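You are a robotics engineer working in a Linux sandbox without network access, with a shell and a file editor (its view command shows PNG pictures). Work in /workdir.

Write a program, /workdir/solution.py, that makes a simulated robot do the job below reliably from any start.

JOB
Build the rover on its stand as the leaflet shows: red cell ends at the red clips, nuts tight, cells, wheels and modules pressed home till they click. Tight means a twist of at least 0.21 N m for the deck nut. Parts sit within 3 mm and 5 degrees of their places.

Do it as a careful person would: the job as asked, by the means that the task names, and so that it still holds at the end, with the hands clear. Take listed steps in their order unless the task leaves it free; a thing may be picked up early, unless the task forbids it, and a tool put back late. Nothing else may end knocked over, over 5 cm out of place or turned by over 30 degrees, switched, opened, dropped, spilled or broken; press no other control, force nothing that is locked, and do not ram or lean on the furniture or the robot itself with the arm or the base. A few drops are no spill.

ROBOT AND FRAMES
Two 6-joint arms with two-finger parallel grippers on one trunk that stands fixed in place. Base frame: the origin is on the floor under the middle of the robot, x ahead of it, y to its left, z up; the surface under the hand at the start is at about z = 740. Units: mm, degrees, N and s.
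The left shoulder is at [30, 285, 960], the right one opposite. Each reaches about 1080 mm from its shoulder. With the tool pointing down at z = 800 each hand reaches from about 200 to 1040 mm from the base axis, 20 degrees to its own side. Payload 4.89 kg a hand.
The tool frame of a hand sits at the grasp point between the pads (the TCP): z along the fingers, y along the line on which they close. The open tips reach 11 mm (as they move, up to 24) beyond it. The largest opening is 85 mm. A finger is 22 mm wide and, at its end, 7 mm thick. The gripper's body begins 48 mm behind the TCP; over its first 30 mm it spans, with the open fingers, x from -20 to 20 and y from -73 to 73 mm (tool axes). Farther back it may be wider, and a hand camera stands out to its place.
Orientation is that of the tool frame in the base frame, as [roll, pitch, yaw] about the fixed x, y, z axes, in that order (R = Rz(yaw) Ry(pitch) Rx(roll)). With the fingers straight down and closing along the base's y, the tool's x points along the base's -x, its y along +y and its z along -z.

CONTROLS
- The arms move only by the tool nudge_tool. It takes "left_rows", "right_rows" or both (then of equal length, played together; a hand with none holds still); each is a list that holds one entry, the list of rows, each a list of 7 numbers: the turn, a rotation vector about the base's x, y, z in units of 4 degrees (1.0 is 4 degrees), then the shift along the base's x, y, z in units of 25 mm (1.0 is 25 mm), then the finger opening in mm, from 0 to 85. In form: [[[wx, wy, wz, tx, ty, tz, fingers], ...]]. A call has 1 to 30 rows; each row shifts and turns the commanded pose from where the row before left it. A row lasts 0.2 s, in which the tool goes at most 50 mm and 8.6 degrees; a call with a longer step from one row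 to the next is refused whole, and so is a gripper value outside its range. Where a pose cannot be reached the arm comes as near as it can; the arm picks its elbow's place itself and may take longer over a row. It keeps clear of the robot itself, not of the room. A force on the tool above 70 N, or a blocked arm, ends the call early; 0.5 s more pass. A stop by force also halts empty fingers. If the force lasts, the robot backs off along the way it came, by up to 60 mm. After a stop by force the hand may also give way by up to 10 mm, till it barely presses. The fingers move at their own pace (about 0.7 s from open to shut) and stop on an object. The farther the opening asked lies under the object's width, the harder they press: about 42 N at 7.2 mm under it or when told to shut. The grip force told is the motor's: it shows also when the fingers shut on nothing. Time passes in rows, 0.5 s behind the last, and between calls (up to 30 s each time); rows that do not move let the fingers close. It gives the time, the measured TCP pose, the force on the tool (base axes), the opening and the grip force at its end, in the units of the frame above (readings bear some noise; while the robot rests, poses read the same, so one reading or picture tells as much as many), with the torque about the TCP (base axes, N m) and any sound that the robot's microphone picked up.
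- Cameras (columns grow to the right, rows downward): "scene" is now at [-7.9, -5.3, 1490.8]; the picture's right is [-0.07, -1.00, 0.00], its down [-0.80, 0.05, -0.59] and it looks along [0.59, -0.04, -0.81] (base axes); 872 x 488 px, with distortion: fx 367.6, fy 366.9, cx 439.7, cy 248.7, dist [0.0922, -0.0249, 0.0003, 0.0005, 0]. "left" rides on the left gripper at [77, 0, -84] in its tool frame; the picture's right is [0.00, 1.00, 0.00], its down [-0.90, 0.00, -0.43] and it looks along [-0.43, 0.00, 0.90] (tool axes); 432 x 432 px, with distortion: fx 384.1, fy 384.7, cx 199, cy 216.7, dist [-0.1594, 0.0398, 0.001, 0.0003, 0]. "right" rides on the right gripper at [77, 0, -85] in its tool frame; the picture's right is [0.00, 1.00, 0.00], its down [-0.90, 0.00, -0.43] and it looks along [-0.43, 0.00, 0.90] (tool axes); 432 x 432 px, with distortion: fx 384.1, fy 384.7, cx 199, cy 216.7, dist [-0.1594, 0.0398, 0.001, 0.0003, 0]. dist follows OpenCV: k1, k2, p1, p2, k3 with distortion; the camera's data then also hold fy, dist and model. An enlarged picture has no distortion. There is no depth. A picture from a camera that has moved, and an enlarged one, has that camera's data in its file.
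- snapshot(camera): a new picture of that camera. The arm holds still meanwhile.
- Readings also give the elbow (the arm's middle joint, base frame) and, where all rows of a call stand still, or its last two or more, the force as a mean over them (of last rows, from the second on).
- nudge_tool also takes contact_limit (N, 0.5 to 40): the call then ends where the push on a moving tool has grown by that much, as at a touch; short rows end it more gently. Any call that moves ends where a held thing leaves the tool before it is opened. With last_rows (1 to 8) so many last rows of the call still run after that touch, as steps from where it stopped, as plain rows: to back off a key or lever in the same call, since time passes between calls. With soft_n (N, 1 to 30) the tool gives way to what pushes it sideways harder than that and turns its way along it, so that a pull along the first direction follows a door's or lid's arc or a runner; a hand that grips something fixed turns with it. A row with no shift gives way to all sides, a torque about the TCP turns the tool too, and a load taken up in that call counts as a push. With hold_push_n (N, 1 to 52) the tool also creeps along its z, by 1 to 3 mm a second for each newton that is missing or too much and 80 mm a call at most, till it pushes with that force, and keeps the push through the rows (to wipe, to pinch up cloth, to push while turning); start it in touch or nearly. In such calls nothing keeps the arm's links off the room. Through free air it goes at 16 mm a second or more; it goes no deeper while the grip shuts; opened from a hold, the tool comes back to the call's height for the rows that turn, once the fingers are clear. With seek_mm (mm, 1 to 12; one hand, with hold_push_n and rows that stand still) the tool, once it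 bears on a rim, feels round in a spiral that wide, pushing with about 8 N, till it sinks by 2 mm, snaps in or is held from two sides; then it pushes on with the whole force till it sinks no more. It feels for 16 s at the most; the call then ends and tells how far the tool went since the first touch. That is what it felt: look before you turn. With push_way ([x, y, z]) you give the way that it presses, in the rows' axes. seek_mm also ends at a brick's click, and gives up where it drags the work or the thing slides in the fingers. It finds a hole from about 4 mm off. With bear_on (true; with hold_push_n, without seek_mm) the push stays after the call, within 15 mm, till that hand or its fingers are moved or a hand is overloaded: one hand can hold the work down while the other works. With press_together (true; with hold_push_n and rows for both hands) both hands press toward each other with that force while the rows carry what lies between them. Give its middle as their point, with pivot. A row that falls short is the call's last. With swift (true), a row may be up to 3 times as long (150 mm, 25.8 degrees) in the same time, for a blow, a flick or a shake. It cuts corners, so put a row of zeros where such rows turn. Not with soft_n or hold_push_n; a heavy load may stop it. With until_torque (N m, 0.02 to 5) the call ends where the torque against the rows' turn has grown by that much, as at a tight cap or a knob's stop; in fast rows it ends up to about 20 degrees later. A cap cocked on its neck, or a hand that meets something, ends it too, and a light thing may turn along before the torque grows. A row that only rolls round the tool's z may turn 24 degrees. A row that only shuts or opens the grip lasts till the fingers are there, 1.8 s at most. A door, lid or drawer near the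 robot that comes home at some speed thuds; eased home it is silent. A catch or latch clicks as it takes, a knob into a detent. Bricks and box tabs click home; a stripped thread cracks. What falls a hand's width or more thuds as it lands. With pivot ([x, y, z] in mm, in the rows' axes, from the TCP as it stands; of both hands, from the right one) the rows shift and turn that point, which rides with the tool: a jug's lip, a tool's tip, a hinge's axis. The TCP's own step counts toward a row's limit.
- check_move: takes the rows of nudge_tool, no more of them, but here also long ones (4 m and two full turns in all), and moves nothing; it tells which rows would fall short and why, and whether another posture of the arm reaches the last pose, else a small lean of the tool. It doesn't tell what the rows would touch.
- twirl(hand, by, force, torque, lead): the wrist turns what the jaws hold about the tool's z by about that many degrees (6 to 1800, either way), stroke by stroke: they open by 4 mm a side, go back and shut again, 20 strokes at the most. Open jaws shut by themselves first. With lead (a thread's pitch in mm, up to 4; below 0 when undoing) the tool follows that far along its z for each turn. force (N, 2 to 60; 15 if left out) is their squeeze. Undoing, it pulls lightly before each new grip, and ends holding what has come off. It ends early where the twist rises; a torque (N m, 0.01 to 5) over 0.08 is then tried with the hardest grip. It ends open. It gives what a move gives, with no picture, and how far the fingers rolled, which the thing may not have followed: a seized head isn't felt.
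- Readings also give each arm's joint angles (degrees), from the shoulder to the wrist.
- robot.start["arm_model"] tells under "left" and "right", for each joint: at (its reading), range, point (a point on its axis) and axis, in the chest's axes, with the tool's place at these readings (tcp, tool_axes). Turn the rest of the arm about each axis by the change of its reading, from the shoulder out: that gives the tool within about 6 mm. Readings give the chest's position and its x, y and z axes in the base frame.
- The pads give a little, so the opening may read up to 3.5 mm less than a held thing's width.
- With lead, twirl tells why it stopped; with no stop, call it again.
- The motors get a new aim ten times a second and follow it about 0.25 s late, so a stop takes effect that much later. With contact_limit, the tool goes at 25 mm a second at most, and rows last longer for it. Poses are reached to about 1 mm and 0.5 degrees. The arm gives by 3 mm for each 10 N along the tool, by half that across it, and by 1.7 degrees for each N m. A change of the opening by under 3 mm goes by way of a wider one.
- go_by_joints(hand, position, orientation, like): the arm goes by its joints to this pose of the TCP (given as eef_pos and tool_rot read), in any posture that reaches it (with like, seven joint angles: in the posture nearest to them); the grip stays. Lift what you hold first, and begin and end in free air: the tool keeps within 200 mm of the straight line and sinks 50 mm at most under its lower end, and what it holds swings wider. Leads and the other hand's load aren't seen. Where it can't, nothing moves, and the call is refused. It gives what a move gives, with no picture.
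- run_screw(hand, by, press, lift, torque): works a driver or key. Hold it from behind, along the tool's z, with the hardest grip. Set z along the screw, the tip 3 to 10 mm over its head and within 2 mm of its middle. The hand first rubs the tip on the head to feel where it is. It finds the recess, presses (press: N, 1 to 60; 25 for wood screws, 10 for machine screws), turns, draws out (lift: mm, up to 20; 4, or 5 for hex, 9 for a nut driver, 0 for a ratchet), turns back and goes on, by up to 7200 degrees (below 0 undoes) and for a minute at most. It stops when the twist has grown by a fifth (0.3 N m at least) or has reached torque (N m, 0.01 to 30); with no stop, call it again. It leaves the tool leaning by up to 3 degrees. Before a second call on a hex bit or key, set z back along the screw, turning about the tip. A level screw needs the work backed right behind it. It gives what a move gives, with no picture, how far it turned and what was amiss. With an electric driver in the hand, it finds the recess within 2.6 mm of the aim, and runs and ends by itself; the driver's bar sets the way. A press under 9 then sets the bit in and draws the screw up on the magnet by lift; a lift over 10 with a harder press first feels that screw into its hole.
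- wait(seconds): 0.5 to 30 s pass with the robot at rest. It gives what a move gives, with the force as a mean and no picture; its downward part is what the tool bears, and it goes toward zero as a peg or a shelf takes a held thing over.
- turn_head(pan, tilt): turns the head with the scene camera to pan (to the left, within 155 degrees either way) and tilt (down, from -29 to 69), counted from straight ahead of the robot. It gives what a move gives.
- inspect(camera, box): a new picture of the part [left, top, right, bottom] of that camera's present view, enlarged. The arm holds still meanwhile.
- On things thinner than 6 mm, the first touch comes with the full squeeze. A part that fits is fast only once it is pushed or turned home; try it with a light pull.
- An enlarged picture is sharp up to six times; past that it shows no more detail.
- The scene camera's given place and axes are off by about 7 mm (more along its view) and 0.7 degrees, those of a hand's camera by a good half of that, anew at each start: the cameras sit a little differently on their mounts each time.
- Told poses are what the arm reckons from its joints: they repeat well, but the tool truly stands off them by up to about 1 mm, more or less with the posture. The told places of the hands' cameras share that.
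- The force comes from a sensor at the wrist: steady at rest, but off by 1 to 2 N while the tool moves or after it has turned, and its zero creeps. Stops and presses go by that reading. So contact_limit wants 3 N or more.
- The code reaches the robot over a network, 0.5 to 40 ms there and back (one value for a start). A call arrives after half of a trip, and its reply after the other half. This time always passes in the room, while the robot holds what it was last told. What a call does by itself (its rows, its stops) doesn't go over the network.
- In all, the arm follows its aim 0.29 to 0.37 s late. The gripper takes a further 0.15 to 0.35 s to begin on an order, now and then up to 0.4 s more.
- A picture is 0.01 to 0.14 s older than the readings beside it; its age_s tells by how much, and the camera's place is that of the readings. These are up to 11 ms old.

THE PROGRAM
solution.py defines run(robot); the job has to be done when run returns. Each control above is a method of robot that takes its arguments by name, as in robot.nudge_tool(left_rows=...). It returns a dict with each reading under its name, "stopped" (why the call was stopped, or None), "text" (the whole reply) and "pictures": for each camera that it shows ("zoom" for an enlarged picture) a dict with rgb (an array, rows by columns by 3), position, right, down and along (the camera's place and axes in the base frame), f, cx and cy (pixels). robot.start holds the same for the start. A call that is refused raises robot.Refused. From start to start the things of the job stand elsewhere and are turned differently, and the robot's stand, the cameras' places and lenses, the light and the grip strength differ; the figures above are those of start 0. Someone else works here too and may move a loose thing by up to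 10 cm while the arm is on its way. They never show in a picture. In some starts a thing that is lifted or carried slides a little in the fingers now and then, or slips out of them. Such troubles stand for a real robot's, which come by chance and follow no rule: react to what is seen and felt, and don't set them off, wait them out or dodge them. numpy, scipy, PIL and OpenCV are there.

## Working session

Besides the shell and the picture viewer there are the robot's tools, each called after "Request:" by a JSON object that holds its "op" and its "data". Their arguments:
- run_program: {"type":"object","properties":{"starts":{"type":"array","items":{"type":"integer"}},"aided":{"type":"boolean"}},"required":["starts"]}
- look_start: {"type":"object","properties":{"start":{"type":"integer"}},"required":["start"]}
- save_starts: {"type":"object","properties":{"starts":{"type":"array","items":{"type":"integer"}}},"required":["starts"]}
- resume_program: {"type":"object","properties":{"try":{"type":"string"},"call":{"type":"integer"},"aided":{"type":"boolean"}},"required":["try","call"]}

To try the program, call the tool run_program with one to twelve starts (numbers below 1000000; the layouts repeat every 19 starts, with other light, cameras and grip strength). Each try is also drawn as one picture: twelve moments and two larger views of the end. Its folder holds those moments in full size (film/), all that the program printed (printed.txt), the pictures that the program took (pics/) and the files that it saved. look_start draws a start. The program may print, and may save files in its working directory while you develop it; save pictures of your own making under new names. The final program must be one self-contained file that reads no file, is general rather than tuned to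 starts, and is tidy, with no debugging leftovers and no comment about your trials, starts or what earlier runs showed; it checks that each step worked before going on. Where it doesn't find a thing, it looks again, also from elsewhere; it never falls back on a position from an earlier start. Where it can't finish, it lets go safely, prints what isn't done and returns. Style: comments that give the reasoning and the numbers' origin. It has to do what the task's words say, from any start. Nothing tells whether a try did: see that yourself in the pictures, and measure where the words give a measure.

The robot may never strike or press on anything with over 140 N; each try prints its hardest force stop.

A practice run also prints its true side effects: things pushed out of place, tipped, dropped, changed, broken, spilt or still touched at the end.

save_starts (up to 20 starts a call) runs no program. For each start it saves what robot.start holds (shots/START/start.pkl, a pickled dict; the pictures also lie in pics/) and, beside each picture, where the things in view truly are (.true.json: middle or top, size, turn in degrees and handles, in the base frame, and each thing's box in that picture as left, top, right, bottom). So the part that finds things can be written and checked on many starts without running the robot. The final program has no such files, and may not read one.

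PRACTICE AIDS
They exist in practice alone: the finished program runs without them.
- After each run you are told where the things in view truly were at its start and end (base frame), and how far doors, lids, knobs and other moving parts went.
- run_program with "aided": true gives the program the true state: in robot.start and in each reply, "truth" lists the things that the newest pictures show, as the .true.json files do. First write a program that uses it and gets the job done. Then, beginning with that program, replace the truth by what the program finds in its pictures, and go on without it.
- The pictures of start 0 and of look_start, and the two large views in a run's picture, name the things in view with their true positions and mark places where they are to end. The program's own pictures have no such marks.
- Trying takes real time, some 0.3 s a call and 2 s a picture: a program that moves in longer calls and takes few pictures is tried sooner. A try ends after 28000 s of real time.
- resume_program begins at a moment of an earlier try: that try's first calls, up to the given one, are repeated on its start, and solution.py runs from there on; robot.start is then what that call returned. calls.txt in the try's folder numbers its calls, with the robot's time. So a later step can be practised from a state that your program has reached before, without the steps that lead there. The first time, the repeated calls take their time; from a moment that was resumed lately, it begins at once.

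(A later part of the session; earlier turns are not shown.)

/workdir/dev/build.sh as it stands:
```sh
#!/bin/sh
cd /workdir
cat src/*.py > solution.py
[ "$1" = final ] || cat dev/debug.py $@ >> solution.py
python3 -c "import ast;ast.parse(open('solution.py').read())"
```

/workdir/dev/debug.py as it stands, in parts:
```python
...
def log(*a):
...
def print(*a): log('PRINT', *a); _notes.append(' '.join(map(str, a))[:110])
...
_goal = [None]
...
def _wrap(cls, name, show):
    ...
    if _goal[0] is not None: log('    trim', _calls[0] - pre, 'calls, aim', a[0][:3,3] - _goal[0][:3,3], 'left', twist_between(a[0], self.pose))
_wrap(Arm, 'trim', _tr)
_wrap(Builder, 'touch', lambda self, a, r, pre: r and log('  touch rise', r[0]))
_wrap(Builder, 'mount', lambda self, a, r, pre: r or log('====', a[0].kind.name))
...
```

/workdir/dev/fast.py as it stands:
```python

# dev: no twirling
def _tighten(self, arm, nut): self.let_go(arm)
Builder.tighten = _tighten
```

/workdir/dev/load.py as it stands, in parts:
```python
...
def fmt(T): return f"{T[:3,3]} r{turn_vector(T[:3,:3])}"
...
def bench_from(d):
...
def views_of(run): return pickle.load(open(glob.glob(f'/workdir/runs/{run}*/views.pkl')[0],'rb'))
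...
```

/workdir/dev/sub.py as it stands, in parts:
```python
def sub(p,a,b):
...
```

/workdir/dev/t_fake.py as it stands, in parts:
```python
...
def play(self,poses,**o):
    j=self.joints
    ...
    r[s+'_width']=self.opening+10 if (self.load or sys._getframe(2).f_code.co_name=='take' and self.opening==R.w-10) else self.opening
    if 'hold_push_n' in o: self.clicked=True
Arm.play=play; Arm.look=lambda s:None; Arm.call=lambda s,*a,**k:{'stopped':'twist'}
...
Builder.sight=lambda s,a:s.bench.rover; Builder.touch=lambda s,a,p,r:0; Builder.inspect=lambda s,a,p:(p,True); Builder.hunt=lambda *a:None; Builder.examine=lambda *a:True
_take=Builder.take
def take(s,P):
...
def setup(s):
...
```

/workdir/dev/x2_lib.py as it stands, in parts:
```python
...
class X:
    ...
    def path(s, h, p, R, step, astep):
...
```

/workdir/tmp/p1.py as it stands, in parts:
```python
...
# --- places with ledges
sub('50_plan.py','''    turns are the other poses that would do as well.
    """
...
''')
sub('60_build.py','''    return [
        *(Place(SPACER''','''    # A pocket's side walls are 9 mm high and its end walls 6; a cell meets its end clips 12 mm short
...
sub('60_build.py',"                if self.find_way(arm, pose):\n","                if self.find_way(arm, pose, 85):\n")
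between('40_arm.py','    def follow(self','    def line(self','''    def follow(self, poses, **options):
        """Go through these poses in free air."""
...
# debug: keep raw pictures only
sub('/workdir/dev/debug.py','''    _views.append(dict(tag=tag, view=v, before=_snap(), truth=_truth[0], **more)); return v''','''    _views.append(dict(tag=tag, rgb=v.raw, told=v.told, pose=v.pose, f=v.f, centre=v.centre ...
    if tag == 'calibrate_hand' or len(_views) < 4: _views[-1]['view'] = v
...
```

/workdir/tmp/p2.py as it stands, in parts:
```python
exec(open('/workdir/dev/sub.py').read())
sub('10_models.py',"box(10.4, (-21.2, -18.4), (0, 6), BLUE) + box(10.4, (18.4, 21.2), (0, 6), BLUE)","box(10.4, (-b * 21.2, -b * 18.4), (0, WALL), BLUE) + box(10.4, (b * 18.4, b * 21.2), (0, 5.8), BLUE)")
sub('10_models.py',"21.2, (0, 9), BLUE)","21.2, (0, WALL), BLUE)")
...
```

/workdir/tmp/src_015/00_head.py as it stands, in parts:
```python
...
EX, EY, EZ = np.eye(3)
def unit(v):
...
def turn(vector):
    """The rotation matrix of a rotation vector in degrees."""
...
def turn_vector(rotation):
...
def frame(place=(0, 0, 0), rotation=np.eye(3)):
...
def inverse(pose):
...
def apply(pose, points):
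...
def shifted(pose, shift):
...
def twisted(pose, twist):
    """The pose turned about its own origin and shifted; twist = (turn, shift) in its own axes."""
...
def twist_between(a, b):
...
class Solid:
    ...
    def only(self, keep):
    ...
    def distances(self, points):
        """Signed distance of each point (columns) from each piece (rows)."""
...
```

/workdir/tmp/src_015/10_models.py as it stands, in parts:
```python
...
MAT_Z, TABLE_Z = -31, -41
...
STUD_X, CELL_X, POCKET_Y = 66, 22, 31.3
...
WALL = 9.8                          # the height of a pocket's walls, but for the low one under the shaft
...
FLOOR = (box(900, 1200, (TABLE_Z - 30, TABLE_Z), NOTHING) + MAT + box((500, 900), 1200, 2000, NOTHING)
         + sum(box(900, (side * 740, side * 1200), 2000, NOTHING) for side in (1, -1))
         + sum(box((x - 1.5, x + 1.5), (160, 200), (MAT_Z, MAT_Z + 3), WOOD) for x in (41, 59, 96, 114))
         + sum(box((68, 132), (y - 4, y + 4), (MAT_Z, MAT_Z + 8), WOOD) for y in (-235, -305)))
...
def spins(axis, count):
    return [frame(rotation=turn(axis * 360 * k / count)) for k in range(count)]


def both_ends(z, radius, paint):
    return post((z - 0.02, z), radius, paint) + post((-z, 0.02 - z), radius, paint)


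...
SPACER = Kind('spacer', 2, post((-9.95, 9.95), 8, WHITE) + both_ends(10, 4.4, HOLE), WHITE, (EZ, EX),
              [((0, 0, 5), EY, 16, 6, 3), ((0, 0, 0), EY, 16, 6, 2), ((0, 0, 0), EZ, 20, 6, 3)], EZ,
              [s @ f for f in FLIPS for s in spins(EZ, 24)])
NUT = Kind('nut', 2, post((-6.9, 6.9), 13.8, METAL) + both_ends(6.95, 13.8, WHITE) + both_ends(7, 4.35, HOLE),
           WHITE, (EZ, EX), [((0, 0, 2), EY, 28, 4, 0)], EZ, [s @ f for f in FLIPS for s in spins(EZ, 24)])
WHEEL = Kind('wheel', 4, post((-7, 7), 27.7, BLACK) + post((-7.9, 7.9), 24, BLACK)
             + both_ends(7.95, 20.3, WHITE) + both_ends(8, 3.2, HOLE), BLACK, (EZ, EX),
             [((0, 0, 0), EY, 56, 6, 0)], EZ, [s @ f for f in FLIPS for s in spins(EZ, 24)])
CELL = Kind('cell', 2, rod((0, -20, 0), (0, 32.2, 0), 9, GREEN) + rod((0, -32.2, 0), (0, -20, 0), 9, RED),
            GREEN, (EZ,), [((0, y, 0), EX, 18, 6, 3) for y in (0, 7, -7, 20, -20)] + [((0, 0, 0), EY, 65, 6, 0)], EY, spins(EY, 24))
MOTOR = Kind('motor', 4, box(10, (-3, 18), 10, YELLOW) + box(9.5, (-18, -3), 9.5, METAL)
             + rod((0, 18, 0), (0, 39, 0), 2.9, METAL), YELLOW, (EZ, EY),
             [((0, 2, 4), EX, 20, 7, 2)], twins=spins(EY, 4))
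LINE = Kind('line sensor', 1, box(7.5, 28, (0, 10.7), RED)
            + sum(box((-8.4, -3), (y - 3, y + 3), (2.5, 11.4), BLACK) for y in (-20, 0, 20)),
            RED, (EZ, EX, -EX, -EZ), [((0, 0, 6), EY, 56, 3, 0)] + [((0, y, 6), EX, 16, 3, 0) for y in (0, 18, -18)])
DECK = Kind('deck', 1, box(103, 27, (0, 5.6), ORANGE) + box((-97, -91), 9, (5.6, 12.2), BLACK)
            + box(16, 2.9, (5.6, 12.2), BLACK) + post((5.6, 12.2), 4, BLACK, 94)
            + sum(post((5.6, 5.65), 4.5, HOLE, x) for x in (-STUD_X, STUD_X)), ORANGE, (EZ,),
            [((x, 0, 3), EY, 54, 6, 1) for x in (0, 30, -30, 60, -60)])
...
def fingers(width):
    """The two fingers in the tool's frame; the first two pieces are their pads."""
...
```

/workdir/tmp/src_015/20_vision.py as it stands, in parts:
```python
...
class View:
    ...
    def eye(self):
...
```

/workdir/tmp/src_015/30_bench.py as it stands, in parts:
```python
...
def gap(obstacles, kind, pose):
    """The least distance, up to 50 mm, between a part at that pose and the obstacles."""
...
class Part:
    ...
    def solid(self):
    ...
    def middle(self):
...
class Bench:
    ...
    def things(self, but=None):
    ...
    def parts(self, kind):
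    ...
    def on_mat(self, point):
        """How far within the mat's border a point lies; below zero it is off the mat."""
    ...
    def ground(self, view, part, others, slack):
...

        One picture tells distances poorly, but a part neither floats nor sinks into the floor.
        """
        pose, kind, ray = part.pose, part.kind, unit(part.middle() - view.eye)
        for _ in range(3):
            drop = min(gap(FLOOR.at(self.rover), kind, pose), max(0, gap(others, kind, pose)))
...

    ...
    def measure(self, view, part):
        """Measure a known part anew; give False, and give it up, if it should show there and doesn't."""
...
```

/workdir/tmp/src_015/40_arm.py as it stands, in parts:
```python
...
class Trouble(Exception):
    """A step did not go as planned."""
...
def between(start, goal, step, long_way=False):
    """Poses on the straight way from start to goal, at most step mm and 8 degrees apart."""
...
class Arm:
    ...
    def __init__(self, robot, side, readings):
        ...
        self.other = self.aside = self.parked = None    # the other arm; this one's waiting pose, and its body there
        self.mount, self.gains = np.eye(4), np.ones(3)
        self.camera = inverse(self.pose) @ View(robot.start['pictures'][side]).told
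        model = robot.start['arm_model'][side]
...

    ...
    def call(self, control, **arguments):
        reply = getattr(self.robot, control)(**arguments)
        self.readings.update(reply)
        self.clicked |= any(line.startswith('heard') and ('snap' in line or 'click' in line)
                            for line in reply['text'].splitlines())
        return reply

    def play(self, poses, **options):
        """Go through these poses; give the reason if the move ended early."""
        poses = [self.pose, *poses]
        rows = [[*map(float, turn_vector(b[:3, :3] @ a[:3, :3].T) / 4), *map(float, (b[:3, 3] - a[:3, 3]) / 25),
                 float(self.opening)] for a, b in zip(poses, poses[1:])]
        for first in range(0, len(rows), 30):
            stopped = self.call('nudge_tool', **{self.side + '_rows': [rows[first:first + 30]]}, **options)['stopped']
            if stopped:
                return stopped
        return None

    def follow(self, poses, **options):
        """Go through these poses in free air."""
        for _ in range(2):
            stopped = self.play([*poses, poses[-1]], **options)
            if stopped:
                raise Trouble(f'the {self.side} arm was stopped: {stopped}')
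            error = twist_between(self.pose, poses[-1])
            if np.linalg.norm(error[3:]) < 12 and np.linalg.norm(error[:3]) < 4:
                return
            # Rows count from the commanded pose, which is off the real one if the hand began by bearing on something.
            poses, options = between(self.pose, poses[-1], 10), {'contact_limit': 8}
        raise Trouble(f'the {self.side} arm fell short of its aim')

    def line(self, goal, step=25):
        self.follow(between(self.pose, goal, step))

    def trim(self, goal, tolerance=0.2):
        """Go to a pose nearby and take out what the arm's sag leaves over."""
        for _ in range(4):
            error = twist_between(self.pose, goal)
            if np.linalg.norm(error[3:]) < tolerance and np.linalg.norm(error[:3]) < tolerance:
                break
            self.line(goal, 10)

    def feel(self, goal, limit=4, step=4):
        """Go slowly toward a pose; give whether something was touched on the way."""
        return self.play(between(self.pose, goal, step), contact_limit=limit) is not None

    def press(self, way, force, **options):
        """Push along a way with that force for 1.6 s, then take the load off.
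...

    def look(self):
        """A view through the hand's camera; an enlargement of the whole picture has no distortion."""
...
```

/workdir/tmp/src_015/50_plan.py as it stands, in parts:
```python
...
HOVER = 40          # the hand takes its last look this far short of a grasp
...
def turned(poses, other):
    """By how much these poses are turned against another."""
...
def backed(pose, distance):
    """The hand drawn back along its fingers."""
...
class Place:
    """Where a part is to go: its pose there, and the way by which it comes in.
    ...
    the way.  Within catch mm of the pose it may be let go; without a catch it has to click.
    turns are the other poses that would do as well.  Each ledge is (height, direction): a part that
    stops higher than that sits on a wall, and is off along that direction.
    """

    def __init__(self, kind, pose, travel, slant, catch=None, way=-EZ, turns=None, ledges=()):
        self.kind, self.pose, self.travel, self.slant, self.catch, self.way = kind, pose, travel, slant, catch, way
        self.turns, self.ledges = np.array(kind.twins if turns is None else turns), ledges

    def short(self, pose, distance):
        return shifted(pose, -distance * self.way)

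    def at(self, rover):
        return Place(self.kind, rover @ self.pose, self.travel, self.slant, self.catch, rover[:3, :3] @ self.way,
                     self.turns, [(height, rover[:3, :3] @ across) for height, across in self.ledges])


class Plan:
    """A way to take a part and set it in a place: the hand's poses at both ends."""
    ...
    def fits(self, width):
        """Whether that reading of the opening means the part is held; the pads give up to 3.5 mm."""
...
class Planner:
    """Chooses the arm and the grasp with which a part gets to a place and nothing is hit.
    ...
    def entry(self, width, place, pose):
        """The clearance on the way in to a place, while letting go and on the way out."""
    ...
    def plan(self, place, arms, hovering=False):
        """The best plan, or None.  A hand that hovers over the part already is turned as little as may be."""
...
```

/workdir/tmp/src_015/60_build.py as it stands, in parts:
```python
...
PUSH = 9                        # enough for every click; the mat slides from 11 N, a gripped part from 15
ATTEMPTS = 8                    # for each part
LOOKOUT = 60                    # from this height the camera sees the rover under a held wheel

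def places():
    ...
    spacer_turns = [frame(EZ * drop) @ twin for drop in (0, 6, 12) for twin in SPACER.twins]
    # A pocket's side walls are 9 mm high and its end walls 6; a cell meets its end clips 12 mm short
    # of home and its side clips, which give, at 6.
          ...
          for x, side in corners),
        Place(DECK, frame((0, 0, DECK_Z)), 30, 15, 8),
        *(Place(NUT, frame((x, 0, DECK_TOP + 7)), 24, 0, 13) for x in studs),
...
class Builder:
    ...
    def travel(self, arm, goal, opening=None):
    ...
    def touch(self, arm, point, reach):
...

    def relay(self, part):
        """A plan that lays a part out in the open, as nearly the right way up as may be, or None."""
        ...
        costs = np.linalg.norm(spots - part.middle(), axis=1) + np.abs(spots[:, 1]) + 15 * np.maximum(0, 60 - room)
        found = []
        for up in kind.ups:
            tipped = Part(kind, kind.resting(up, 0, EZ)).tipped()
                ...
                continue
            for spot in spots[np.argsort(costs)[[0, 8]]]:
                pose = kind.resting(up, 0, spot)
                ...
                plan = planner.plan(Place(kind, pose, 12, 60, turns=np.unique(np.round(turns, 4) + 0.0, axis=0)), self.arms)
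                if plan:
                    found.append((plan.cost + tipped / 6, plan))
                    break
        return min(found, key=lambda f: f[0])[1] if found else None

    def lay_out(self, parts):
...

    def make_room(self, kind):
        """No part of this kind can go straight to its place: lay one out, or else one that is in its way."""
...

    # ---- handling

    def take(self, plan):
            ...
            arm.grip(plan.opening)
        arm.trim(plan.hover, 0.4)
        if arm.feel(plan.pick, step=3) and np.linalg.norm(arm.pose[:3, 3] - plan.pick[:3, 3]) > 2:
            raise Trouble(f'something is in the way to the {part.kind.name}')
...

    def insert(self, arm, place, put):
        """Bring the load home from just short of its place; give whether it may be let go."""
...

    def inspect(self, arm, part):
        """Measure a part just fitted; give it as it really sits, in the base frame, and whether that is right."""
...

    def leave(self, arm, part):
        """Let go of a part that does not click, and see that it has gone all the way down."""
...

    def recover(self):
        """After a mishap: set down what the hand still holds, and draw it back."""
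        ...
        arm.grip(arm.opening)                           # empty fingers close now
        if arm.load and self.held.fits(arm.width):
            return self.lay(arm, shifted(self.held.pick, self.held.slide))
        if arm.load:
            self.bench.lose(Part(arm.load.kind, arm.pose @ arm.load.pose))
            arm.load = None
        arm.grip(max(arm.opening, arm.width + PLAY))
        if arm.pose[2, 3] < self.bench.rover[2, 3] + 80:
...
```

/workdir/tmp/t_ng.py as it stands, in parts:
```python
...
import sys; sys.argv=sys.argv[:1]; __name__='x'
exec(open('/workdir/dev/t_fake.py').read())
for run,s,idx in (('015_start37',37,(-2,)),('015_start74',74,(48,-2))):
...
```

```bash
cd /workdir; cat > tmp/edit1.py <<'EOF'
import sys; sys.path.insert(0,'/workdir/dev')
from sub import sub, between
A='40_arm.py'
sub(A,"""        self.mount, self.gains = np.eye(4), np.ones(3)
        self.camera""","""        self.aim = self.pose                            # the commanded pose, from which rows count
        self.mount, self.gains = np.eye(4), np.ones(3)
        self.camera""")
sub(A,"""        self.readings.update(reply)
""","""        self.readings.update(reply)
        self.aim = self.pose
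""")
between(A,"    def play(self, poses","    def look(self)",'''    def play(self, poses, **options):
        """Go through these poses; give the reason if the move ended early."""
        poses = [self.aim, *poses]
        rows = [[*map(float, turn_vector(b[:3, :3] @ a[:3, :3].T) / 4), *map(float, (b[:3, 3] - a[:3, 3]) / 25),
                 float(self.opening)] for a, b in zip(poses, poses[1:])]
        for first in range(0, len(rows), 30):
            stopped = self.call('nudge_tool', **{self.side + '_rows': [rows[first:first + 30]]}, **options)['stopped']
            if stopped:
                return stopped
        # The joints move in steps that come to about 1 mm at the tool.  Correcting for such an
        # error in full would add it to the next one, so only a part of it is taken for sag.
        error = twist_between(poses[-1], self.pose)
        if np.linalg.norm(error) < 1.4:
            self.aim = twisted(poses[-1], 0.3 * error)
        return None

    def follow(self, poses, **options):
        """Go through these poses in free air."""
        for _ in range(2):
            stopped = self.play([*poses, poses[-1]], **options)
            if stopped:
                raise Trouble(f'the {self.side} arm was stopped: {stopped}')
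            error = twist_between(self.pose, poses[-1])
            if np.linalg.norm(error[3:]) < 12 and np.linalg.norm(error[:3]) < 4:
                return
            # The aim is not known if the hand began by bearing on something.
            poses, options = between(self.aim, poses[-1], 10), {'contact_limit': 8}
        raise Trouble(f'the {self.side} arm fell short of its aim')

    def line(self, goal, step=25):
        self.follow(between(self.aim, goal, step))

    def trim(self, goal):
        """Go to a pose nearby, as closely as the joints' steps allow."""
        for _ in range(3):
            self.line(goal, 10)
            if np.linalg.norm(twist_between(self.pose, goal)) < 0.9:
                break

    def feel(self, goal, limit=4, step=4):
        """Go slowly toward a pose; give whether something was touched on the way."""
        return self.play(between(self.aim, goal, step), contact_limit=limit) is not None

    def short_of(self, pose, way):
        return float((pose[:3, 3] - self.pose[:3, 3]) @ way)

    def probe(self, pose, way):
        """Back off, get in line with a pose and feel toward it along a way; give how far short of it that ends."""
        self.follow([shifted(self.aim, -2 * way), shifted(pose, -(self.short_of(pose, way) + 2) * way)])
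        self.feel(shifted(pose, 1.5 * way), step=1.2)
        return self.short_of(pose, way)

    def press(self, way, force, **options):
        """Push along a way with that force for 1.6 s, then take the load off.

        The arm gives by about 0.25 mm for each N, and would lunge that far when the fingers open.
        """
        self.play([self.aim] * 8, hold_push_n=force, push_way=way.tolist(), **options)
        self.play([shifted(self.aim, 0.25 * min(0, self.force @ way) * way)] * 2)

    def grip(self, opening):
        self.opening = float(np.clip(opening, 0, 85))
        self.play([self.aim] * 2)

''')
P='50_plan.py'
between(P,"    turns are the other poses that would do as well.","class Plan:",'''    turns are the other poses that would do as well.
    """

    def __init__(self, kind, pose, travel, slant, catch=None, way=-EZ, turns=None):
        self.kind, self.pose, self.travel, self.slant, self.catch, self.way = kind, pose, travel, slant, catch, way
        self.turns = np.array(kind.twins if turns is None else turns)

    def short(self, pose, distance):
        return shifted(pose, -distance * self.way)

    def at(self, rover):
        return Place(self.kind, rover @ self.pose, self.travel, self.slant, self.catch, rover[:3, :3] @ self.way, self.turns)


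''')
B='60_build.py'
between(B,"    # A pocket's side walls are 9 mm high","        Place(DECK,",'''    return [
        *(Place(SPACER, frame((x, 0, 10)), 50, 60, 25, turns=spacer_turns) for x in studs),
        *(Place(CELL, frame((x, 0.5, 9)), 20, 0) for x in (CELL_X, -CELL_X)),       # its red end has a nub
        Place(LINE, frame((-105.2, 0, 0)), 14, 0),
        *(Place(MOTOR, frame((x, side * POCKET_Y, 10), turn(EZ * (90 - 90 * side))), 20, 15, 3.3) for x, side in corners),
''')
sub(B,"""LOOKOUT = 60 ""","""ASIDE = (0, 0.5, -0.5, 1, -1, 0.25, -0.25, 1.5, -1.5, 0.75, -0.75, 2, -2)       # tries at a slot with 0.8 mm of play
LOOKOUT = 60 """)
sub(B,"""        arm.trim(plan.hover, 0.4)
""","""        arm.trim(plan.hover)
""")
between(B,"    def insert(self, arm, place, put):","    def inspect(",'''    def sink_motor(self, arm, place, put):
        """Feel a motor into its pocket one wall at a time; give whether it has gone in.

        Pressing would wedge it, and a spiral search drags the loose chassis along.
        """
        across, outward, way = place.pose[:3, 0], place.pose[:3, 1], place.way
        put = shifted(put, 4 * outward)                 # here it clears the high inner wall
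        # A touch on top of a side wall shows how deep it really sits in the fingers.
        put = place.short(put, arm.probe(shifted(put, 2.5 * across), way) - WALL)
        if not any(arm.probe(shifted(put, aside * across), way) < WALL - 2.2 for aside in ASIDE):
            return False
        # Now it lies between the side walls, on the low outer one: in to the inner wall, and down along it.
        for _ in range(6):
            arm.follow([place.short(arm.aim, 1.3)])
            arm.feel(shifted(arm.aim, -7 * outward), limit=3, step=0.7)
            arm.feel(shifted(arm.aim, (arm.short_of(put, way) + 1.5) * way - 0.2 * outward), step=1.2)
            if arm.short_of(put, way) < place.catch:
                return True
        return False

    def insert(self, arm, place, put):
        """Bring the load home from just short of its place; give whether it may be let go."""
        kind, way = place.kind, place.way
        arm.trim(place.short(put, place.travel - 2))
        arm.clicked = False
        if kind is MOTOR:
            return self.sink_motor(arm, place, put)
        arm.feel(place.short(put, -1), step=1.2)
        # A cell that is off lengthwise wedges on an end clip, 12 mm short; its side clips, at 6, give way.
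        if kind is CELL and arm.short_of(put, way) > 9:
            if not any(arm.probe(shifted(put, aside * place.pose[:3, 1]), way) < 9 for aside in ASIDE[1:]):
                return False
        if place.catch:
            if arm.short_of(put, way) > (place.catch if kind is NUT else 1.5):
                arm.press(way, 8, seek_mm=4)
            return arm.short_of(put, way) < place.catch
        arm.press(way, PUSH)
        if not arm.clicked:
            arm.press(way, PUSH, seek_mm=4)
            arm.press(way, PUSH + 5 * (kind is not WHEEL and not arm.clicked))
        return arm.clicked

''')
between(B,"    def leave(self, arm, part):","    def recover(",'''    def leave_motor(self, arm, part):
        """Let go of a motor and give whether it is all the way down; if not, take hold of it again.

        One end may have stayed up on the pocket's wall, which a touch shows better than a picture.
        """
        pose, load = arm.pose, arm.load
        self.let_go(arm)
        if self.touch(arm, (self.bench.rover @ part.pose)[:3, 3] + 10 * EZ, 9) < 2:
            return True
        self.travel(arm, backed(pose, HOVER), self.held.opening)
        arm.feel(pose, step=3)
        arm.load = load
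        arm.grip(self.held.width - 10)
        if not self.held.fits(arm.width):
            raise Trouble('the motor does not sit right')
        return False

    def seat(self, plan, place):
        """Fit the load in a place of the rover."""
        arm, kind, part = plan.arm, place.kind, Part(place.kind, place.pose)
        start = plan.place.short(plan.put, place.travel)
        for _ in range(3):
            # A wheel in front of its shaft would hide the rover, so it is sighted from higher up.
            self.travel(arm, shifted(start, EZ * LOOKOUT * (kind is WHEEL)))
            rover = self.sight(arm)
            there, put = place.at(rover), rover @ place.pose @ plan.turn @ inverse(arm.load.pose)
            if turned(put, plan.put) > 5 and Planner(self.bench, plan.part).entry(plan.width, there, put) < 0.5:
                raise Trouble(f'the {kind.name} sits too crooked in the fingers')
            if self.insert(arm, there, put) and (kind is not MOTOR or self.leave_motor(arm, part)):
                break
            start = there.short(put, place.travel)
            arm.line(there.short(arm.aim, place.travel - arm.short_of(put, there.way)), 4)
        else:
            raise Trouble(f'the {kind.name} does not go home')
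        if kind is NUT:
            self.tighten(arm, part)
        elif kind is not MOTOR:
            self.let_go(arm)
        if kind in (SPACER, DECK):                      # these don't click, so see that they are down
            seen, right = self.inspect(arm, part)
            if not right:
                self.bench.loose.append(seen)
                raise Trouble(f'the {kind.name} does not sit right')
        self.bench.fitted.append(part)

''')
sub(B,"""        if arm.load and self.held.fits(arm.width):
            return self.lay(arm, shifted(self.held.pick, self.held.slide))
""","""        if arm.load and self.held.fits(arm.width):
            part, shift = self.held.part, self.held.slide
            if part.middle()[2] > self.bench.rover[2, 3]:       # it came off the rover, and must not go back there
                shift = self.open_spots(part)[0] - (*part.middle()[:2], apply(part.pose, part.kind.skin)[:, 2].min())
            return self.lay(arm, shifted(self.held.pick, shift))
""")
between(B,"    def relay(self, part):","        found = []\n",'''    def open_spots(self, part):
        """Spots on the mat to lay a part on, the best first: near it, near the rover and with room all round."""
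        rover = self.bench.rover
        spots = apply(rover, [(x, y, MAT_Z) for x in range(-160, 101, 20) for y in range(-380, 381, 20)])
        obstacles = self.bench.things() + FLOOR.only(FLOOR.paints == WOOD).at(rover)
        room = np.minimum(obstacles.distances(spots).min(0), self.bench.on_mat(spots) + 30) - part.kind.radius
        costs = np.linalg.norm(spots - part.middle(), axis=1) + np.abs(spots[:, 1]) + 15 * np.maximum(0, 60 - room)
        return spots[np.argsort(costs)]

    def relay(self, part):
        """A plan that lays a part out in the open, as nearly the right way up as may be, or None."""
        kind, planner, spots = part.kind, Planner(self.bench, part, self.failed), self.open_spots(part)
''')
sub(B,"for spot in spots[np.argsort(costs)[[0, 8]]]:","for spot in spots[[0, 8]]:")
between(B,"    def make_room(self, kind):","    # ---- handling",'''    def make_room(self, parts):
        """None of these parts can go where it should: lay one out, or else one that is in its way."""
        if self.lay_out(parts + [other for other in self.bench.loose for part in parts
                                 if other not in parts and gap(other.solid(), part.kind, part.pose) < 35]):
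            return
        for part in parts:                              # it may have been seen wrongly
            self.examine(part, np.roll((0, 60, -60, 120, -120), len(self.failed)))
        self.failed.append((None, np.eye(4)))
        raise Trouble(f'there is no way to grasp the {parts[0].kind.name}')

''')
sub(B,"""                if plan:
                    return self.seat(self.take(plan), place)
                self.make_room(kind)
""","""                blocking = [part for part in first if gap(kind.solid.at(there.pose), part.kind, part.pose) < -2]
                if plan and not blocking:
                    return self.seat(self.take(plan), place)
                self.make_room(blocking or self.bench.parts(kind))
""")
M='10_models.py'
sub(M,"[((0, 2, 4), EX, 20, 7, 2)], twins","[((0, 2, 4), EX, 20, 7, 2), ((0, 2, 4), EX, 20, 0, 0)], twins")
N='30_bench.py'
sub(N,"""        One picture tells distances poorly, but a part neither floats nor sinks into the floor.
        \"\"\"
        pose, kind, ray = part.pose, part.kind, unit(part.middle() - view.eye)
""","""        One picture tells distances poorly, but a part neither floats nor sinks into the floor or the rover.
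        \"\"\"
        pose, kind, ray = part.pose, part.kind, unit(part.middle() - view.eye)
        if part.middle()[2] > self.rover[2, 3]:
            raised, built = [pose] + [shifted(pose, -back * ray) for back in range(2, 13, 2)], self.built().at(self.rover)
            pose = next((one for one in raised if gap(built, kind, one) > -1), pose)
""")
EOF
python3 tmp/edit1.py && python3 - <<'EOF'
import sys; sys.path.insert(0,'/workdir/dev')
from sub import sub
sub('/workdir/dev/debug.py',"""_wrap(Arm, 'trim', _tr)""","""_wrap(Arm, 'trim', _tr)
_wrap(Arm, 'probe', lambda self, a, r, pre: r and log('    probe aim', (a[0][:3,3] - _goal[0][:3,3]), 'short', r[0]))""")
sub('/workdir/dev/t_fake.py',"    if 'hold_push_n' in o: self.clicked=True","    self.aim=p\n    if 'hold_push_n' in o: self.clicked=True")
sub('/workdir/dev/t_fake.py',"_take=Builder.take","Builder.sink_motor=lambda s,a,pl,put:a.line(put) or True\n_take=Builder.take")
open('/workdir/dev/motors.py','w').write('''
# dev: motors only
_places = places
def places():
    p = _places()
    return p if sys._getframe(1).f_code.co_name != 'build' else [x for x in p if x.kind is MOTOR]
''')
EOF
OMP_NUM_THREADS=1 python3 dev/t_fake.py 5 17 2>&1 | tail -20; cat tmp/t_ng.py | head -40
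```

```text
start 5
  sonar RELAY cost 3.7 right w46 o62 lean 0/0 yaw 59/0 slide [0. 0. 0.] at [-97.  92. -15.] tip 0
The rover is built.
  sim 527s cpu 24s
start 17
  spacer RELAY cost 5.9 left w16 o32 lean 15/15 yaw -3/0 slide [0. 0. 0.] at [-219.  377.  -35.] tip 90
  nut RELAY cost 4.7 left w28 o44 lean 0/0 yaw -60/0 slide [0. 0. 0.] at [ 31. -85. -24.] tip 0
  sonar RELAY cost 17.4 right w46 o62 lean 45/45 yaw -4/-150 slide [0. 0. 0.] at [-237.   63.  -35.] tip 90
The rover is built.
  sim 614s cpu 31s
sys_argv=1
import sys; sys.argv=sys.argv[:1]; __name__='x'
exec(open('/workdir/dev/t_fake.py').read())
for run,s,idx in (('015_start37',37,(-2,)),('015_start74',74,(48,-2))):
  D=views_of(run)
  for i in idx:
    B=setup(s%19); B.bench=b=bench_from(D[i])
    part=min(b.parts(MOTOR),key=lambda p:np.linalg.norm(p.middle()-b.rover[:3,3])); P=Planner(b,part)
    print(run,i,fmt(inverse(b.rover)@part.pose),'tip',part.tipped(),'gaps',[round(P.gap(shifted(part.pose,z*EZ)),1) for z in range(0,24,2)])
    n=0
    for cost,w,g in grasps(MOTOR):
        for pose in part.pose@MOTOR.twins@g:
            if lean(pose)<25 and P.room(w,pose)>=1:
                n+=1
                if n<3: print('   room',P.room(w,pose),[round(P.room(o,pose),1) for o in (26,30,36)],P.slide(w,pose))
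    print('  ',n,'grasps; relay',B.relay(part))
```

```bash
cd /workdir; grep -n "^def \|^class " dev/load.py; cat > tmp/t_ng2.py <<'EOF'
import sys; sys.argv=sys.argv[:1]; __name__='x'
exec(open('/workdir/dev/t_fake.py').read())
for run,s in (('015_start37',37),('015_start74',74)):
  D=views_of(run)
  for i in range(len(D)):
    d=D[i]
    if d['tag'] not in('peer','take') or not d['before'] or not d.get('fits'): continue
    b=bench_from(d)
    ms=[p for p in b.parts(MOTOR) if p.middle()[2]>b.rover[2,3]]
    if not ms: continue
    part=ms[0]; v=view_from(d); ok=b.measure(v,part)
    B=setup(s%19); B.bench=b
    r=ok and B.relay(part)
    print(run,i,d['tag'],ok,fmt(inverse(b.rover)@part.pose),'score %.2f'%part.score,'gap %.1f'%gap(b.built().at(b.rover),MOTOR,part.pose),r and round(r.cost,1))
EOF
OMP_NUM_THREADS=1 timeout 500 python3 tmp/t_ng2.py 2>&1 | tail -30
```

```text
6:def overlay(view, solid, others=None, k=2, reach=1.0, alledges=False):
17:def fmt(T): return f"{T[:3,3]} r{turn_vector(T[:3,:3])}"
19:def log(*a): print(*a)
20:def view_of(d):
23:def bench_from(d):
25:def views_of(run): return pickle.load(open(glob.glob(f'/workdir/runs/{run}*/views.pkl')[0],'rb'))
26:def crop(v,S,c,r,oth=None,size=150):
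Traceback (most recent call last):
  File "/workdir/tmp/t_ng2.py", line 11, in <module>
    part=ms[0]; v=view_from(d); ok=b.measure(v,part)
                  ^^^^^^^^^
NameError: name 'view_from' is not defined. Did you mean: 'view_of'?
```

```bash
cd /workdir; sed -i 's/view_from/view_of/' tmp/t_ng2.py; OMP_NUM_THREADS=1 timeout 500 python3 tmp/t_ng2.py 2>&1 | tail -30
```

```text
015_start37 47 peer True [-65.63 -31.97   8.95] r[ -0.96  12.4  179.14] score 0.59 gap -2.5 6.8
015_start37 48 peer True [-67.22 -34.08   6.65] r[   4.46   -6.5  -179.68] score 0.58 gap -2.5 None
015_start37 49 peer True [-66.99 -31.34   6.45] r[   0.23  -14.16 -179.33] score 0.56 gap -2.4 None
015_start37 50 peer True [-65.34 -33.72   7.64] r[  -2.41   -5.17 -178.92] score 0.67 gap -2.5 8.2
015_start37 51 peer True [-64.81 -31.07   6.68] r[  -0.51  -11.25 -178.94] score 0.64 gap -2.4 None
015_start37 52 peer True [-64.55 -32.89   7.81] r[  -3.79   -8.82 -176.79] score 0.61 gap -2.5 8.7
015_start37 53 peer True [-66.75 -33.94   7.14] r[   4.71   -5.92 -179.15] score 0.56 gap -2.5 None
015_start74 40 take True [65.78 31.61  9.45] r[1.49 0.08 0.8 ] score 0.56 gap -0.6 6.3
015_start74 41 take True [65.34 33.92 10.75] r[11.28  2.54  1.89] score 0.59 gap -2.5 6.4
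015_start74 48 take True [64.72 31.28 11.03] r[  8.91 -15.29   1.21] score 0.48 gap -2.5 11.4
015_start74 50 peer True [64.72 31.28 11.03] r[  8.91 -15.29   1.21] score 0.48 gap -2.5 11.4
015_start74 51 take True [64.96 31.58 12.37] r[ 12.28 -32.17   1.88] score 0.63 gap -2.5 None
015_start74 53 take True [64.96 31.58 12.37] r[ 12.28 -32.17   1.88] score 0.63 gap -2.5 None
015_start74 55 take True [64.96 31.58 12.37] r[ 12.28 -32.17   1.88] score 0.63 gap -2.5 None
```

```bash
cd /workdir; dev/build.sh dev/motors.py
```

```text
(no output)
```

Request:
{"op": "run_program", "data": {"starts": [39,37,74,45], "aided": true}}

```text
start 39: the program ran to its end; ended at 331 s after 172 calls; force stops 0; side effects: none; picture: runs/017_start39/film.png
truly, at the start (base frame, mm): gear motor middle [550.0, 113.0, 760.0], turned 89.0 degrees; gear motor middle [550.0, -213.0, 760.0], turned 91.0 degrees; gear motor middle [605.0, 113.0, 760.0], turned 89.0 degrees; gear motor middle [605.0, -213.0, 760.0], turned 91.0 degrees; deck spacer middle [470.0, -103.0, 750.0], turned -52.0 degrees; deck spacer middle [781.0, 221.0, 760.0], turned 11.0 degrees; top deck middle [785.0, -320.0, 765.0], turned 0.0 degrees; rover wheel middle [615.0, 184.0, 758.0], turned 1.0 degrees; rover wheel middle [570.0, -325.0, 758.0], turned -90.0 degrees; rover wheel middle [570.0, 315.0, 758.0], turned -90.0 degrees; rover wheel middle [570.0, -415.0, 758.0], turned -90.0 degrees; battery cell middle [789.0, 130.0, 759.0], turned -90.0 degrees; deck nut middle [660.0, -205.0, 757.0], turned -76.0 degrees; battery cell middle [734.0, 130.0, 759.0], turned -90.0 degrees; deck nut middle [718.0, -256.0, 757.0], turned 134.0 degrees; controller board middle [771.0,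 41.0, 760.0], turned -157.0 degrees
truly, at the end (base frame, mm): gear motor middle [620.0, -7.0, 791.0], turned 86.0 degrees; gear motor middle [620.0, -92.0, 791.0], turned 95.0 degrees; gear motor middle [751.0, -7.0, 791.0], turned 85.0 degrees; gear motor middle [752.0, -92.0, 791.0], turned 94.0 degrees; deck spacer middle [470.0, -103.0, 750.0], turned -52.0 degrees; deck spacer middle [781.0, 221.0, 760.0], turned 11.0 degrees; top deck middle [785.0, -320.0, 765.0], turned 0.0 degrees; rover wheel middle [615.0, 184.0, 758.0], turned 1.0 degrees; rover wheel middle [570.0, -325.0, 758.0], turned -90.0 degrees; rover wheel middle [570.0, 315.0, 758.0], turned -90.0 degrees; rover wheel middle [570.0, -415.0, 758.0], turned -90.0 degrees; battery cell middle [789.0, 130.0, 759.0], turned -90.0 degrees; deck nut middle [660.0, -205.0, 757.0], turned -76.0 degrees; battery cell middle [734.0, 130.0, 759.0], turned -90.0 degrees; deck nut middle [718.0, -256.0, 757.0], turned 134.0 degrees; controller board middle [704.0, 291.0, 760.0], turned -90.0 degrees
                                                                                                                                                                                                                                                                                                                                                                                                                                                                                                                                                                                                                                                                                                                                                                                                                                                                                                                                                                                                                                                                                                                                                                                                                                                                                                                                                                   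                                                                                                                                                                                                                                                                                                                                                                                                                                                                                                                                                                                                                                                                                                                                                                                                                                                                                                                                                                                                                                                                                             
motor: the left arm was stopped: stopped in row 8 (left hand): the held thing left the tool; the commanded pos
The rover is built.

start 37: the program ran to its end; ended at 341 s after 166 calls; force stops 0; side effects: none; picture: runs/017_start37/film.png
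truly, at the start (base frame, mm): gear motor middle [500.0, 113.0, 760.0], turned 89.0 degrees; gear motor middle [500.0, -213.0, 760.0], turned 91.0 degrees; gear motor middle [555.0, 113.0, 760.0], turned 89.0 degrees; gear motor middle [555.0, -213.0, 760.0], turned 91.0 degrees; deck spacer middle [412.0, 210.0, 750.0], turned -127.0 degrees; deck spacer middle [589.0, 97.0, 760.0], turned -87.0 degrees; top deck middle [735.0, -320.0, 765.0], turned 0.0 degrees; rover wheel middle [520.0, 225.0, 758.0], turned -90.0 degrees; rover wheel middle [520.0, -325.0, 758.0], turned -90.0 degrees; rover wheel middle [520.0, 315.0, 758.0], turned -90.0 degrees; rover wheel middle [567.0, -518.0, 748.0], turned 0.0 degrees; battery cell middle [710.0, 26.0, 759.0], turned 178.0 degrees; deck nut middle [662.0, -177.0, 757.0], turned -29.0 degrees; battery cell middle [684.0, 130.0, 759.0], turned -90.0 degrees; deck nut middle [605.0, -251.0, 757.0], turned 114.0 degrees; controller board middle [749.0, 208.0, 760.0], turned -81.0 degrees
truly, at the end (base frame, mm): gear motor middle [701.0, -7.0, 791.0], turned 87.0 degrees; gear motor middle [701.0, -92.0, 791.0], turned 94.0 degrees; gear motor middle [570.0, -93.0, 791.0], turned -85.0 degrees; gear motor middle [569.0, -8.0, 791.0], turned -94.0 degrees; deck spacer middle [412.0, 210.0, 750.0], turned -127.0 degrees; deck spacer middle [589.0, 97.0, 760.0], turned -87.0 degrees; top deck middle [735.0, -320.0, 765.0], turned 0.0 degrees; rover wheel middle [520.0, 225.0, 758.0], turned -90.0 degrees; rover wheel middle [520.0, -325.0, 758.0], turned -90.0 degrees; rover wheel middle [520.0, 315.0, 758.0], turned -90.0 degrees; rover wheel middle [567.0, -518.0, 748.0], turned 0.0 degrees; battery cell middle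 [665.0, 310.0, 759.0], turned 90.0 degrees; deck nut middle [662.0, -177.0, 757.0], turned -29.0 degrees; battery cell middle [684.0, 130.0, 759.0], turned -90.0 degrees; deck nut middle [605.0, -251.0, 757.0], turned 114.0 degrees; controller board middle [749.0, 208.0, 760.0], turned -81.0 degrees
                                                                                                                                                                                                                                                                                                                                                                                                                                                                                                                                                                                                                                                                                                                                                                                                                                                                                                                                                                                                                                                                                                                                                                                                                                                                                                                                                                                                                                                                                                                                                                                                                                                                                                                                                                                                                                                                                                                                                                                                                                                                                                                                                                                  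                                                                                                                                                                                                                                                                                                                                                                                             
The rover is built.

start 74: the program ran to its end; ended at 364 s after 185 calls; force stops 0; side effects: none; picture: runs/017_start74/film.png
truly, at the start (base frame, mm): gear motor middle [400.0, 212.0, 760.0], turned 90.0 degrees; gear motor middle [400.0, -113.0, 760.0], turned 90.0 degrees; gear motor middle [455.0, 212.0, 760.0], turned 90.0 degrees; gear motor middle [455.0, -113.0, 760.0], turned 90.0 degrees; deck spacer middle [679.0, -46.0, 760.0], turned 154.0 degrees; deck spacer middle [316.0, 428.0, 747.0], turned -93.0 degrees; top deck middle [635.0, -220.0, 765.0], turned 0.0 degrees; rover wheel middle [420.0, 325.0, 758.0], turned -90.0 degrees; rover wheel middle [420.0, -225.0, 758.0], turned -90.0 degrees; rover wheel middle [420.0, 415.0, 758.0], turned -90.0 degrees; rover wheel middle [420.0, -315.0, 758.0], turned -90.0 degrees; battery cell middle [616.0, 139.0, 759.0], turned 30.0 degrees; deck nut middle [566.0, -35.0, 757.0], turned -49.0 degrees; battery cell middle [604.0, 263.0, 759.0], turned 127.0 degrees; deck nut middle [491.0, -172.0, 757.0], turned -26.0 degrees; controller board middle [497.0, 294.0, 760.0], turned 102.0 degrees
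truly, at the end (base frame, mm): gear motor middle [470.0, 93.0, 791.0], turned 87.0 degrees; gear motor middle [469.0, 9.0, 791.0], turned 93.0 degrees; gear motor middle [602.0, 92.0, 791.0], turned 87.0 degrees; gear motor middle [601.0, 8.0, 791.0], turned 93.0 degrees; deck spacer middle [679.0, -46.0, 760.0], turned 154.0 degrees; deck spacer middle [316.0, 428.0, 747.0], turned -93.0 degrees; top deck middle [635.0, -220.0, 765.0], turned 0.0 degrees; rover wheel middle [420.0, 325.0, 758.0], turned -90.0 degrees; rover wheel middle [420.0, -225.0, 758.0], turned -90.0 degrees; rover wheel middle [420.0, 415.0, 758.0], turned -90.0 degrees; rover wheel middle [420.0, -315.0, 758.0], turned -90.0 degrees; battery cell middle [615.0, 389.0, 759.0], turned 0.0 degrees; deck nut middle [416.0, 170.0, 757.0], turned -178.0 degrees; battery cell middle [604.0, 263.0, 759.0], turned 127.0 degrees; deck nut middle [491.0, -172.0, 757.0], turned -26.0 degrees; controller board middle [497.0, 294.0, 760.0], turned 102.0 degrees
                                                                                                                                                                                                                                                                                                                                                                                                                                                                                                                                                                                                                                                                                                                                                                                                                                                                                                                                                                                                                                                                                                                                                                                                                                                                                                                                                                                                            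                                                                                                                                                                                                                                                                                                                                                                                                                                                                                                                                                                                                                                                                                                                                                                                                                                                                                                                                                                                                                                                    
motor: the left arm was stopped: stopped in row 2 (left hand): the held thing left the tool; the commanded pos
The rover is built.

start 45: the program ran to its end; ended at 395 s after 207 calls; force stops 0; side effects: none; picture: runs/017_start45/film.png
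truly, at the start (base frame, mm): gear motor middle [500.0, 213.0, 760.0], turned 89.0 degrees; gear motor middle [500.0, -113.0, 760.0], turned 91.0 degrees; gear motor middle [555.0, 213.0, 760.0], turned 89.0 degrees; gear motor middle [555.0, -113.0, 760.0], turned 91.0 degrees; deck spacer middle [459.0, 156.0, 760.0], turned -25.0 degrees; deck spacer middle [518.0, 143.0, 760.0], turned 116.0 degrees; top deck middle [735.0, -220.0, 765.0], turned 0.0 degrees; rover wheel middle [520.0, 325.0, 758.0], turned -90.0 degrees; rover wheel middle [418.0, -199.0, 754.0], turned 12.0 degrees; rover wheel middle [520.0, 415.0, 758.0], turned -90.0 degrees; rover wheel middle [520.0, -315.0, 758.0], turned -90.0 degrees; battery cell middle [766.0, 185.0, 759.0], turned 77.0 degrees; deck nut middle [629.0, -69.0, 757.0], turned 84.0 degrees; battery cell middle [694.0, 295.0, 759.0], turned -173.0 degrees; deck nut middle [604.0, -182.0, 757.0], turned -118.0 degrees; controller board middle [700.0, 134.0, 760.0], turned 145.0 degrees
truly, at the end (base frame, mm): gear motor middle [569.0, 93.0, 791.0], turned 86.0 degrees; gear motor middle [569.0, 8.0, 791.0], turned 94.0 degrees; gear motor middle [701.0, 93.0, 791.0], turned 87.0 degrees; gear motor middle [701.0, 8.0, 791.0], turned 93.0 degrees; deck spacer middle [459.0, 156.0, 760.0], turned -25.0 degrees; deck spacer middle [518.0, 143.0, 760.0], turned 116.0 degrees; top deck middle [735.0, -220.0, 765.0], turned 0.0 degrees; rover wheel middle [520.0, 325.0, 758.0], turned -90.0 degrees; rover wheel middle [418.0, -199.0, 754.0], turned 12.0 degrees; rover wheel middle [520.0, 415.0, 758.0], turned -90.0 degrees; rover wheel middle [520.0, -315.0, 758.0], turned -90.0 degrees; battery cell middle [764.0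, 185.0, 759.0], turned 77.0 degrees; deck nut middle [629.0, -69.0, 757.0], turned 84.0 degrees; battery cell middle [694.0, 297.0, 759.0], turned -174.0 degrees; deck nut middle [604.0, -182.0, 757.0], turned -118.0 degrees; controller board middle [694.0, 411.0, 760.0], turned 90.0 degrees
                                                                                                                                                                                                                                                                                                                                                                                                                                                                                                                                                                                                                                                                                                                                                                                                                                                                                                                                                                                                                                                                                                                                                                                                                                                                                                                                                                                                                                                                                                                                                                                                                                                                                                                                                                                                                                                                                                                                                                                                                                                                                                                                                                                          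                                                                                                                                                                                                                                                                                                                                                                                     
The rover is built.
```

```bash
cd /workdir; python3 dev/ins.py 017_start39 017_start37 017_start74 017_start45 | cut -c1-420; grep -h "PRINT" runs/017_*/printed.txt | cut -c1-400
```

```text
== 017_start39
 rise -0.46
71 motor:
   137 motor: the left arm was stopped: stopped in row 8 (left hand): the held thing left t v19(0.1,0.4,0.2)sw-1 c(2.4,4.4,9.3) c(0.4,3.6,5.0) c(0.4,0.5,6.3) c(0.5,0.6,0.4) OK rise 0.87
183 motor: v21(0.6,0.4,0.1)sw-0 c(2.9,3.7,9.4) c(-0.1,4.0,5.3) c(-0.6,1.2,6.6) c(-0.7,1.0,0.4) OK rise 0.7
221 motor: v23(0.3,0.4,0.3)sw2 c(-2.7,-3.7,9.3) c(-0.2,-4.3,4.9) c(0.2,1.6,0.6) OK rise -0.01
268 motor: v25(0.1,-0.1,0.1)sw-0 c(-1.7,-4.5,9.0) c(-0.6,-3.5,9.1) c(-0.6,-4.4,9.2) c(1.0,-3.8,9.1) c(-1.1,-3.5,9.0) c(1.0,-5.1,9.3) c(0.2,-3.0,5.4) c(-0.3,0.7,6.6) c(-0.3,0.4,0.2) OK rise -0.18
   324 The rover is built.
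== 017_start37
 rise -0.45
66 motor: v16(0.4,-0.7,0.2)sw1 c(3.0,4.0,10.4) c(0.3,3.3,6.5) c(-0.3,-1.5,7.9) c(-0.0,-1.2,1.7) OK rise -0.44
156 motor: v18(-1.1,-0.1,4.8)sw1 c(2.0,3.5,6.6) c(1.0,4.8,6.7) c(-0.3,3.6,6.9) c(-0.3,3.5,6.5) c(0.7,4.2,6.8) c(-0.3,4.2,6.8) c(-0.1,4.0,6.5) c(0.1,3.9,2.9) c(-0.1,0.5,4.2) c(0.2,0.8,-2.4) OK rise -0.6
230 motor: v20(-0.3,-0.5,0.0)sw-0 c(-2.6,-4.4,9.6) c(0.7,-3.8,6.2) c(0.8,0.7,7.0) OK rise 0.18
271 motor: v23(-0.7,0.0,-0.3)sw-1 c(-1.5,-4.1,10.2) c(-0.3,-4.4,7.0) c(-0.0,0.3,8.1) c(-0.3,0.2,1.4) OK rise -0.67
   333 The rover is built.
== 017_start74
 rise -0.64
68 motor: v16(0.1,0.6,0.3)sw2 c(3.1,3.8,9.9) c(-0.5,4.3,9.8) c(-0.0,4.2,5.4) c(1.0,-1.3,6.8) c(0.9,-0.9,0.6) OK rise 0.43
165 motor: v18(0.4,-0.4,0.0)sw-0 c(3.1,3.8,10.1) c(0.2,4.2,5.3) c(0.1,-0.4,6.8) c(0.3,0.2,1.4) OK rise -0.15
206 motor:
   221 motor: the left arm was stopped: stopped in row 2 (left hand): the held thing left t v24(-1.2,-0.3,0.3)sw-2 c(-2.0,-3.9,11.1) c(0.2,-3.4,5.8) c(0.2,0.7,6.6) c(-0.0,0.4,1.8) OK rise 0.14
311 motor: v26(0.0,-0.1,0.2)sw1 c(-2.5,-3.9,10.0) c(0.2,-3.8,5.6) c(-0.6,1.4,5.5) c(-0.3,1.6,6.1) c(-0.2,1.2,0.8) OK rise -0.44
   355 The rover is built.
== 017_start45
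 rise -1.52
68 motor: v16(-0.4,0.3,0.2)sw1 c(3.0,4.2,9.4) c(-0.2,4.2,9.4) c(0.6,3.7,9.4) c(-0.4,3.4,9.3) c(0.7,4.4,9.6) c(-0.9,4.6,9.4) c(-0.1,3.4,9.3) c(-0.2,4.3,5.2) c(0.5,-1.1,6.7) c(0.2,-0.9,0.5) OK rise -0.03
182 motor: v20(-0.5,-0.6,0.1)sw-0 c(2.8,4.3,10.7) c(-0.1,4.1,10.6) c(0.0,4.2,10.5) c(0.1,4.2,10.4) c(0.5,3.5,5.9) c(0.2,-0.2,6.5) c(0.4,0.2,1.7) OK rise -0.0
260 motor: v22(-0.2,0.1,0.1)sw-0 c(-2.2,-3.6,9.3) c(-0.1,-4.7,8.7) c(-0.5,-3.8,9.2) c(0.2,-3.5,5.8) c(0.5,1.0,7.0) c(0.3,1.1,0.5) OK rise 0.07
313 motor: v26(0.3,-0.0,0.2)sw1 c(-2.2,-3.4,9.1) c(-0.3,-4.6,9.3) c(-0.1,-3.4,5.1) c(-0.2,0.7,6.5) c(-0.2,0.6,0.2) OK rise -0.21
   387 The rover is built.
[333 567s c162] PRINT The rover is built.
[137 214s c61] PRINT motor: the left arm was stopped: stopped in row 8 (left hand): the held thing left the tool; the commanded pose is now the measured one
[324 522s c168] PRINT The rover is built.
[387 633s c203] PRINT The rover is built.
[221 332s c110] PRINT motor: the left arm was stopped: stopped in row 2 (left hand): the held thing left the tool; the commanded pose is now the measured one
[355 533s c181] PRINT The rover is built.
```

```bash
cd /workdir; dev/build.sh dev/fast.py
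```

```text
(no output)
```

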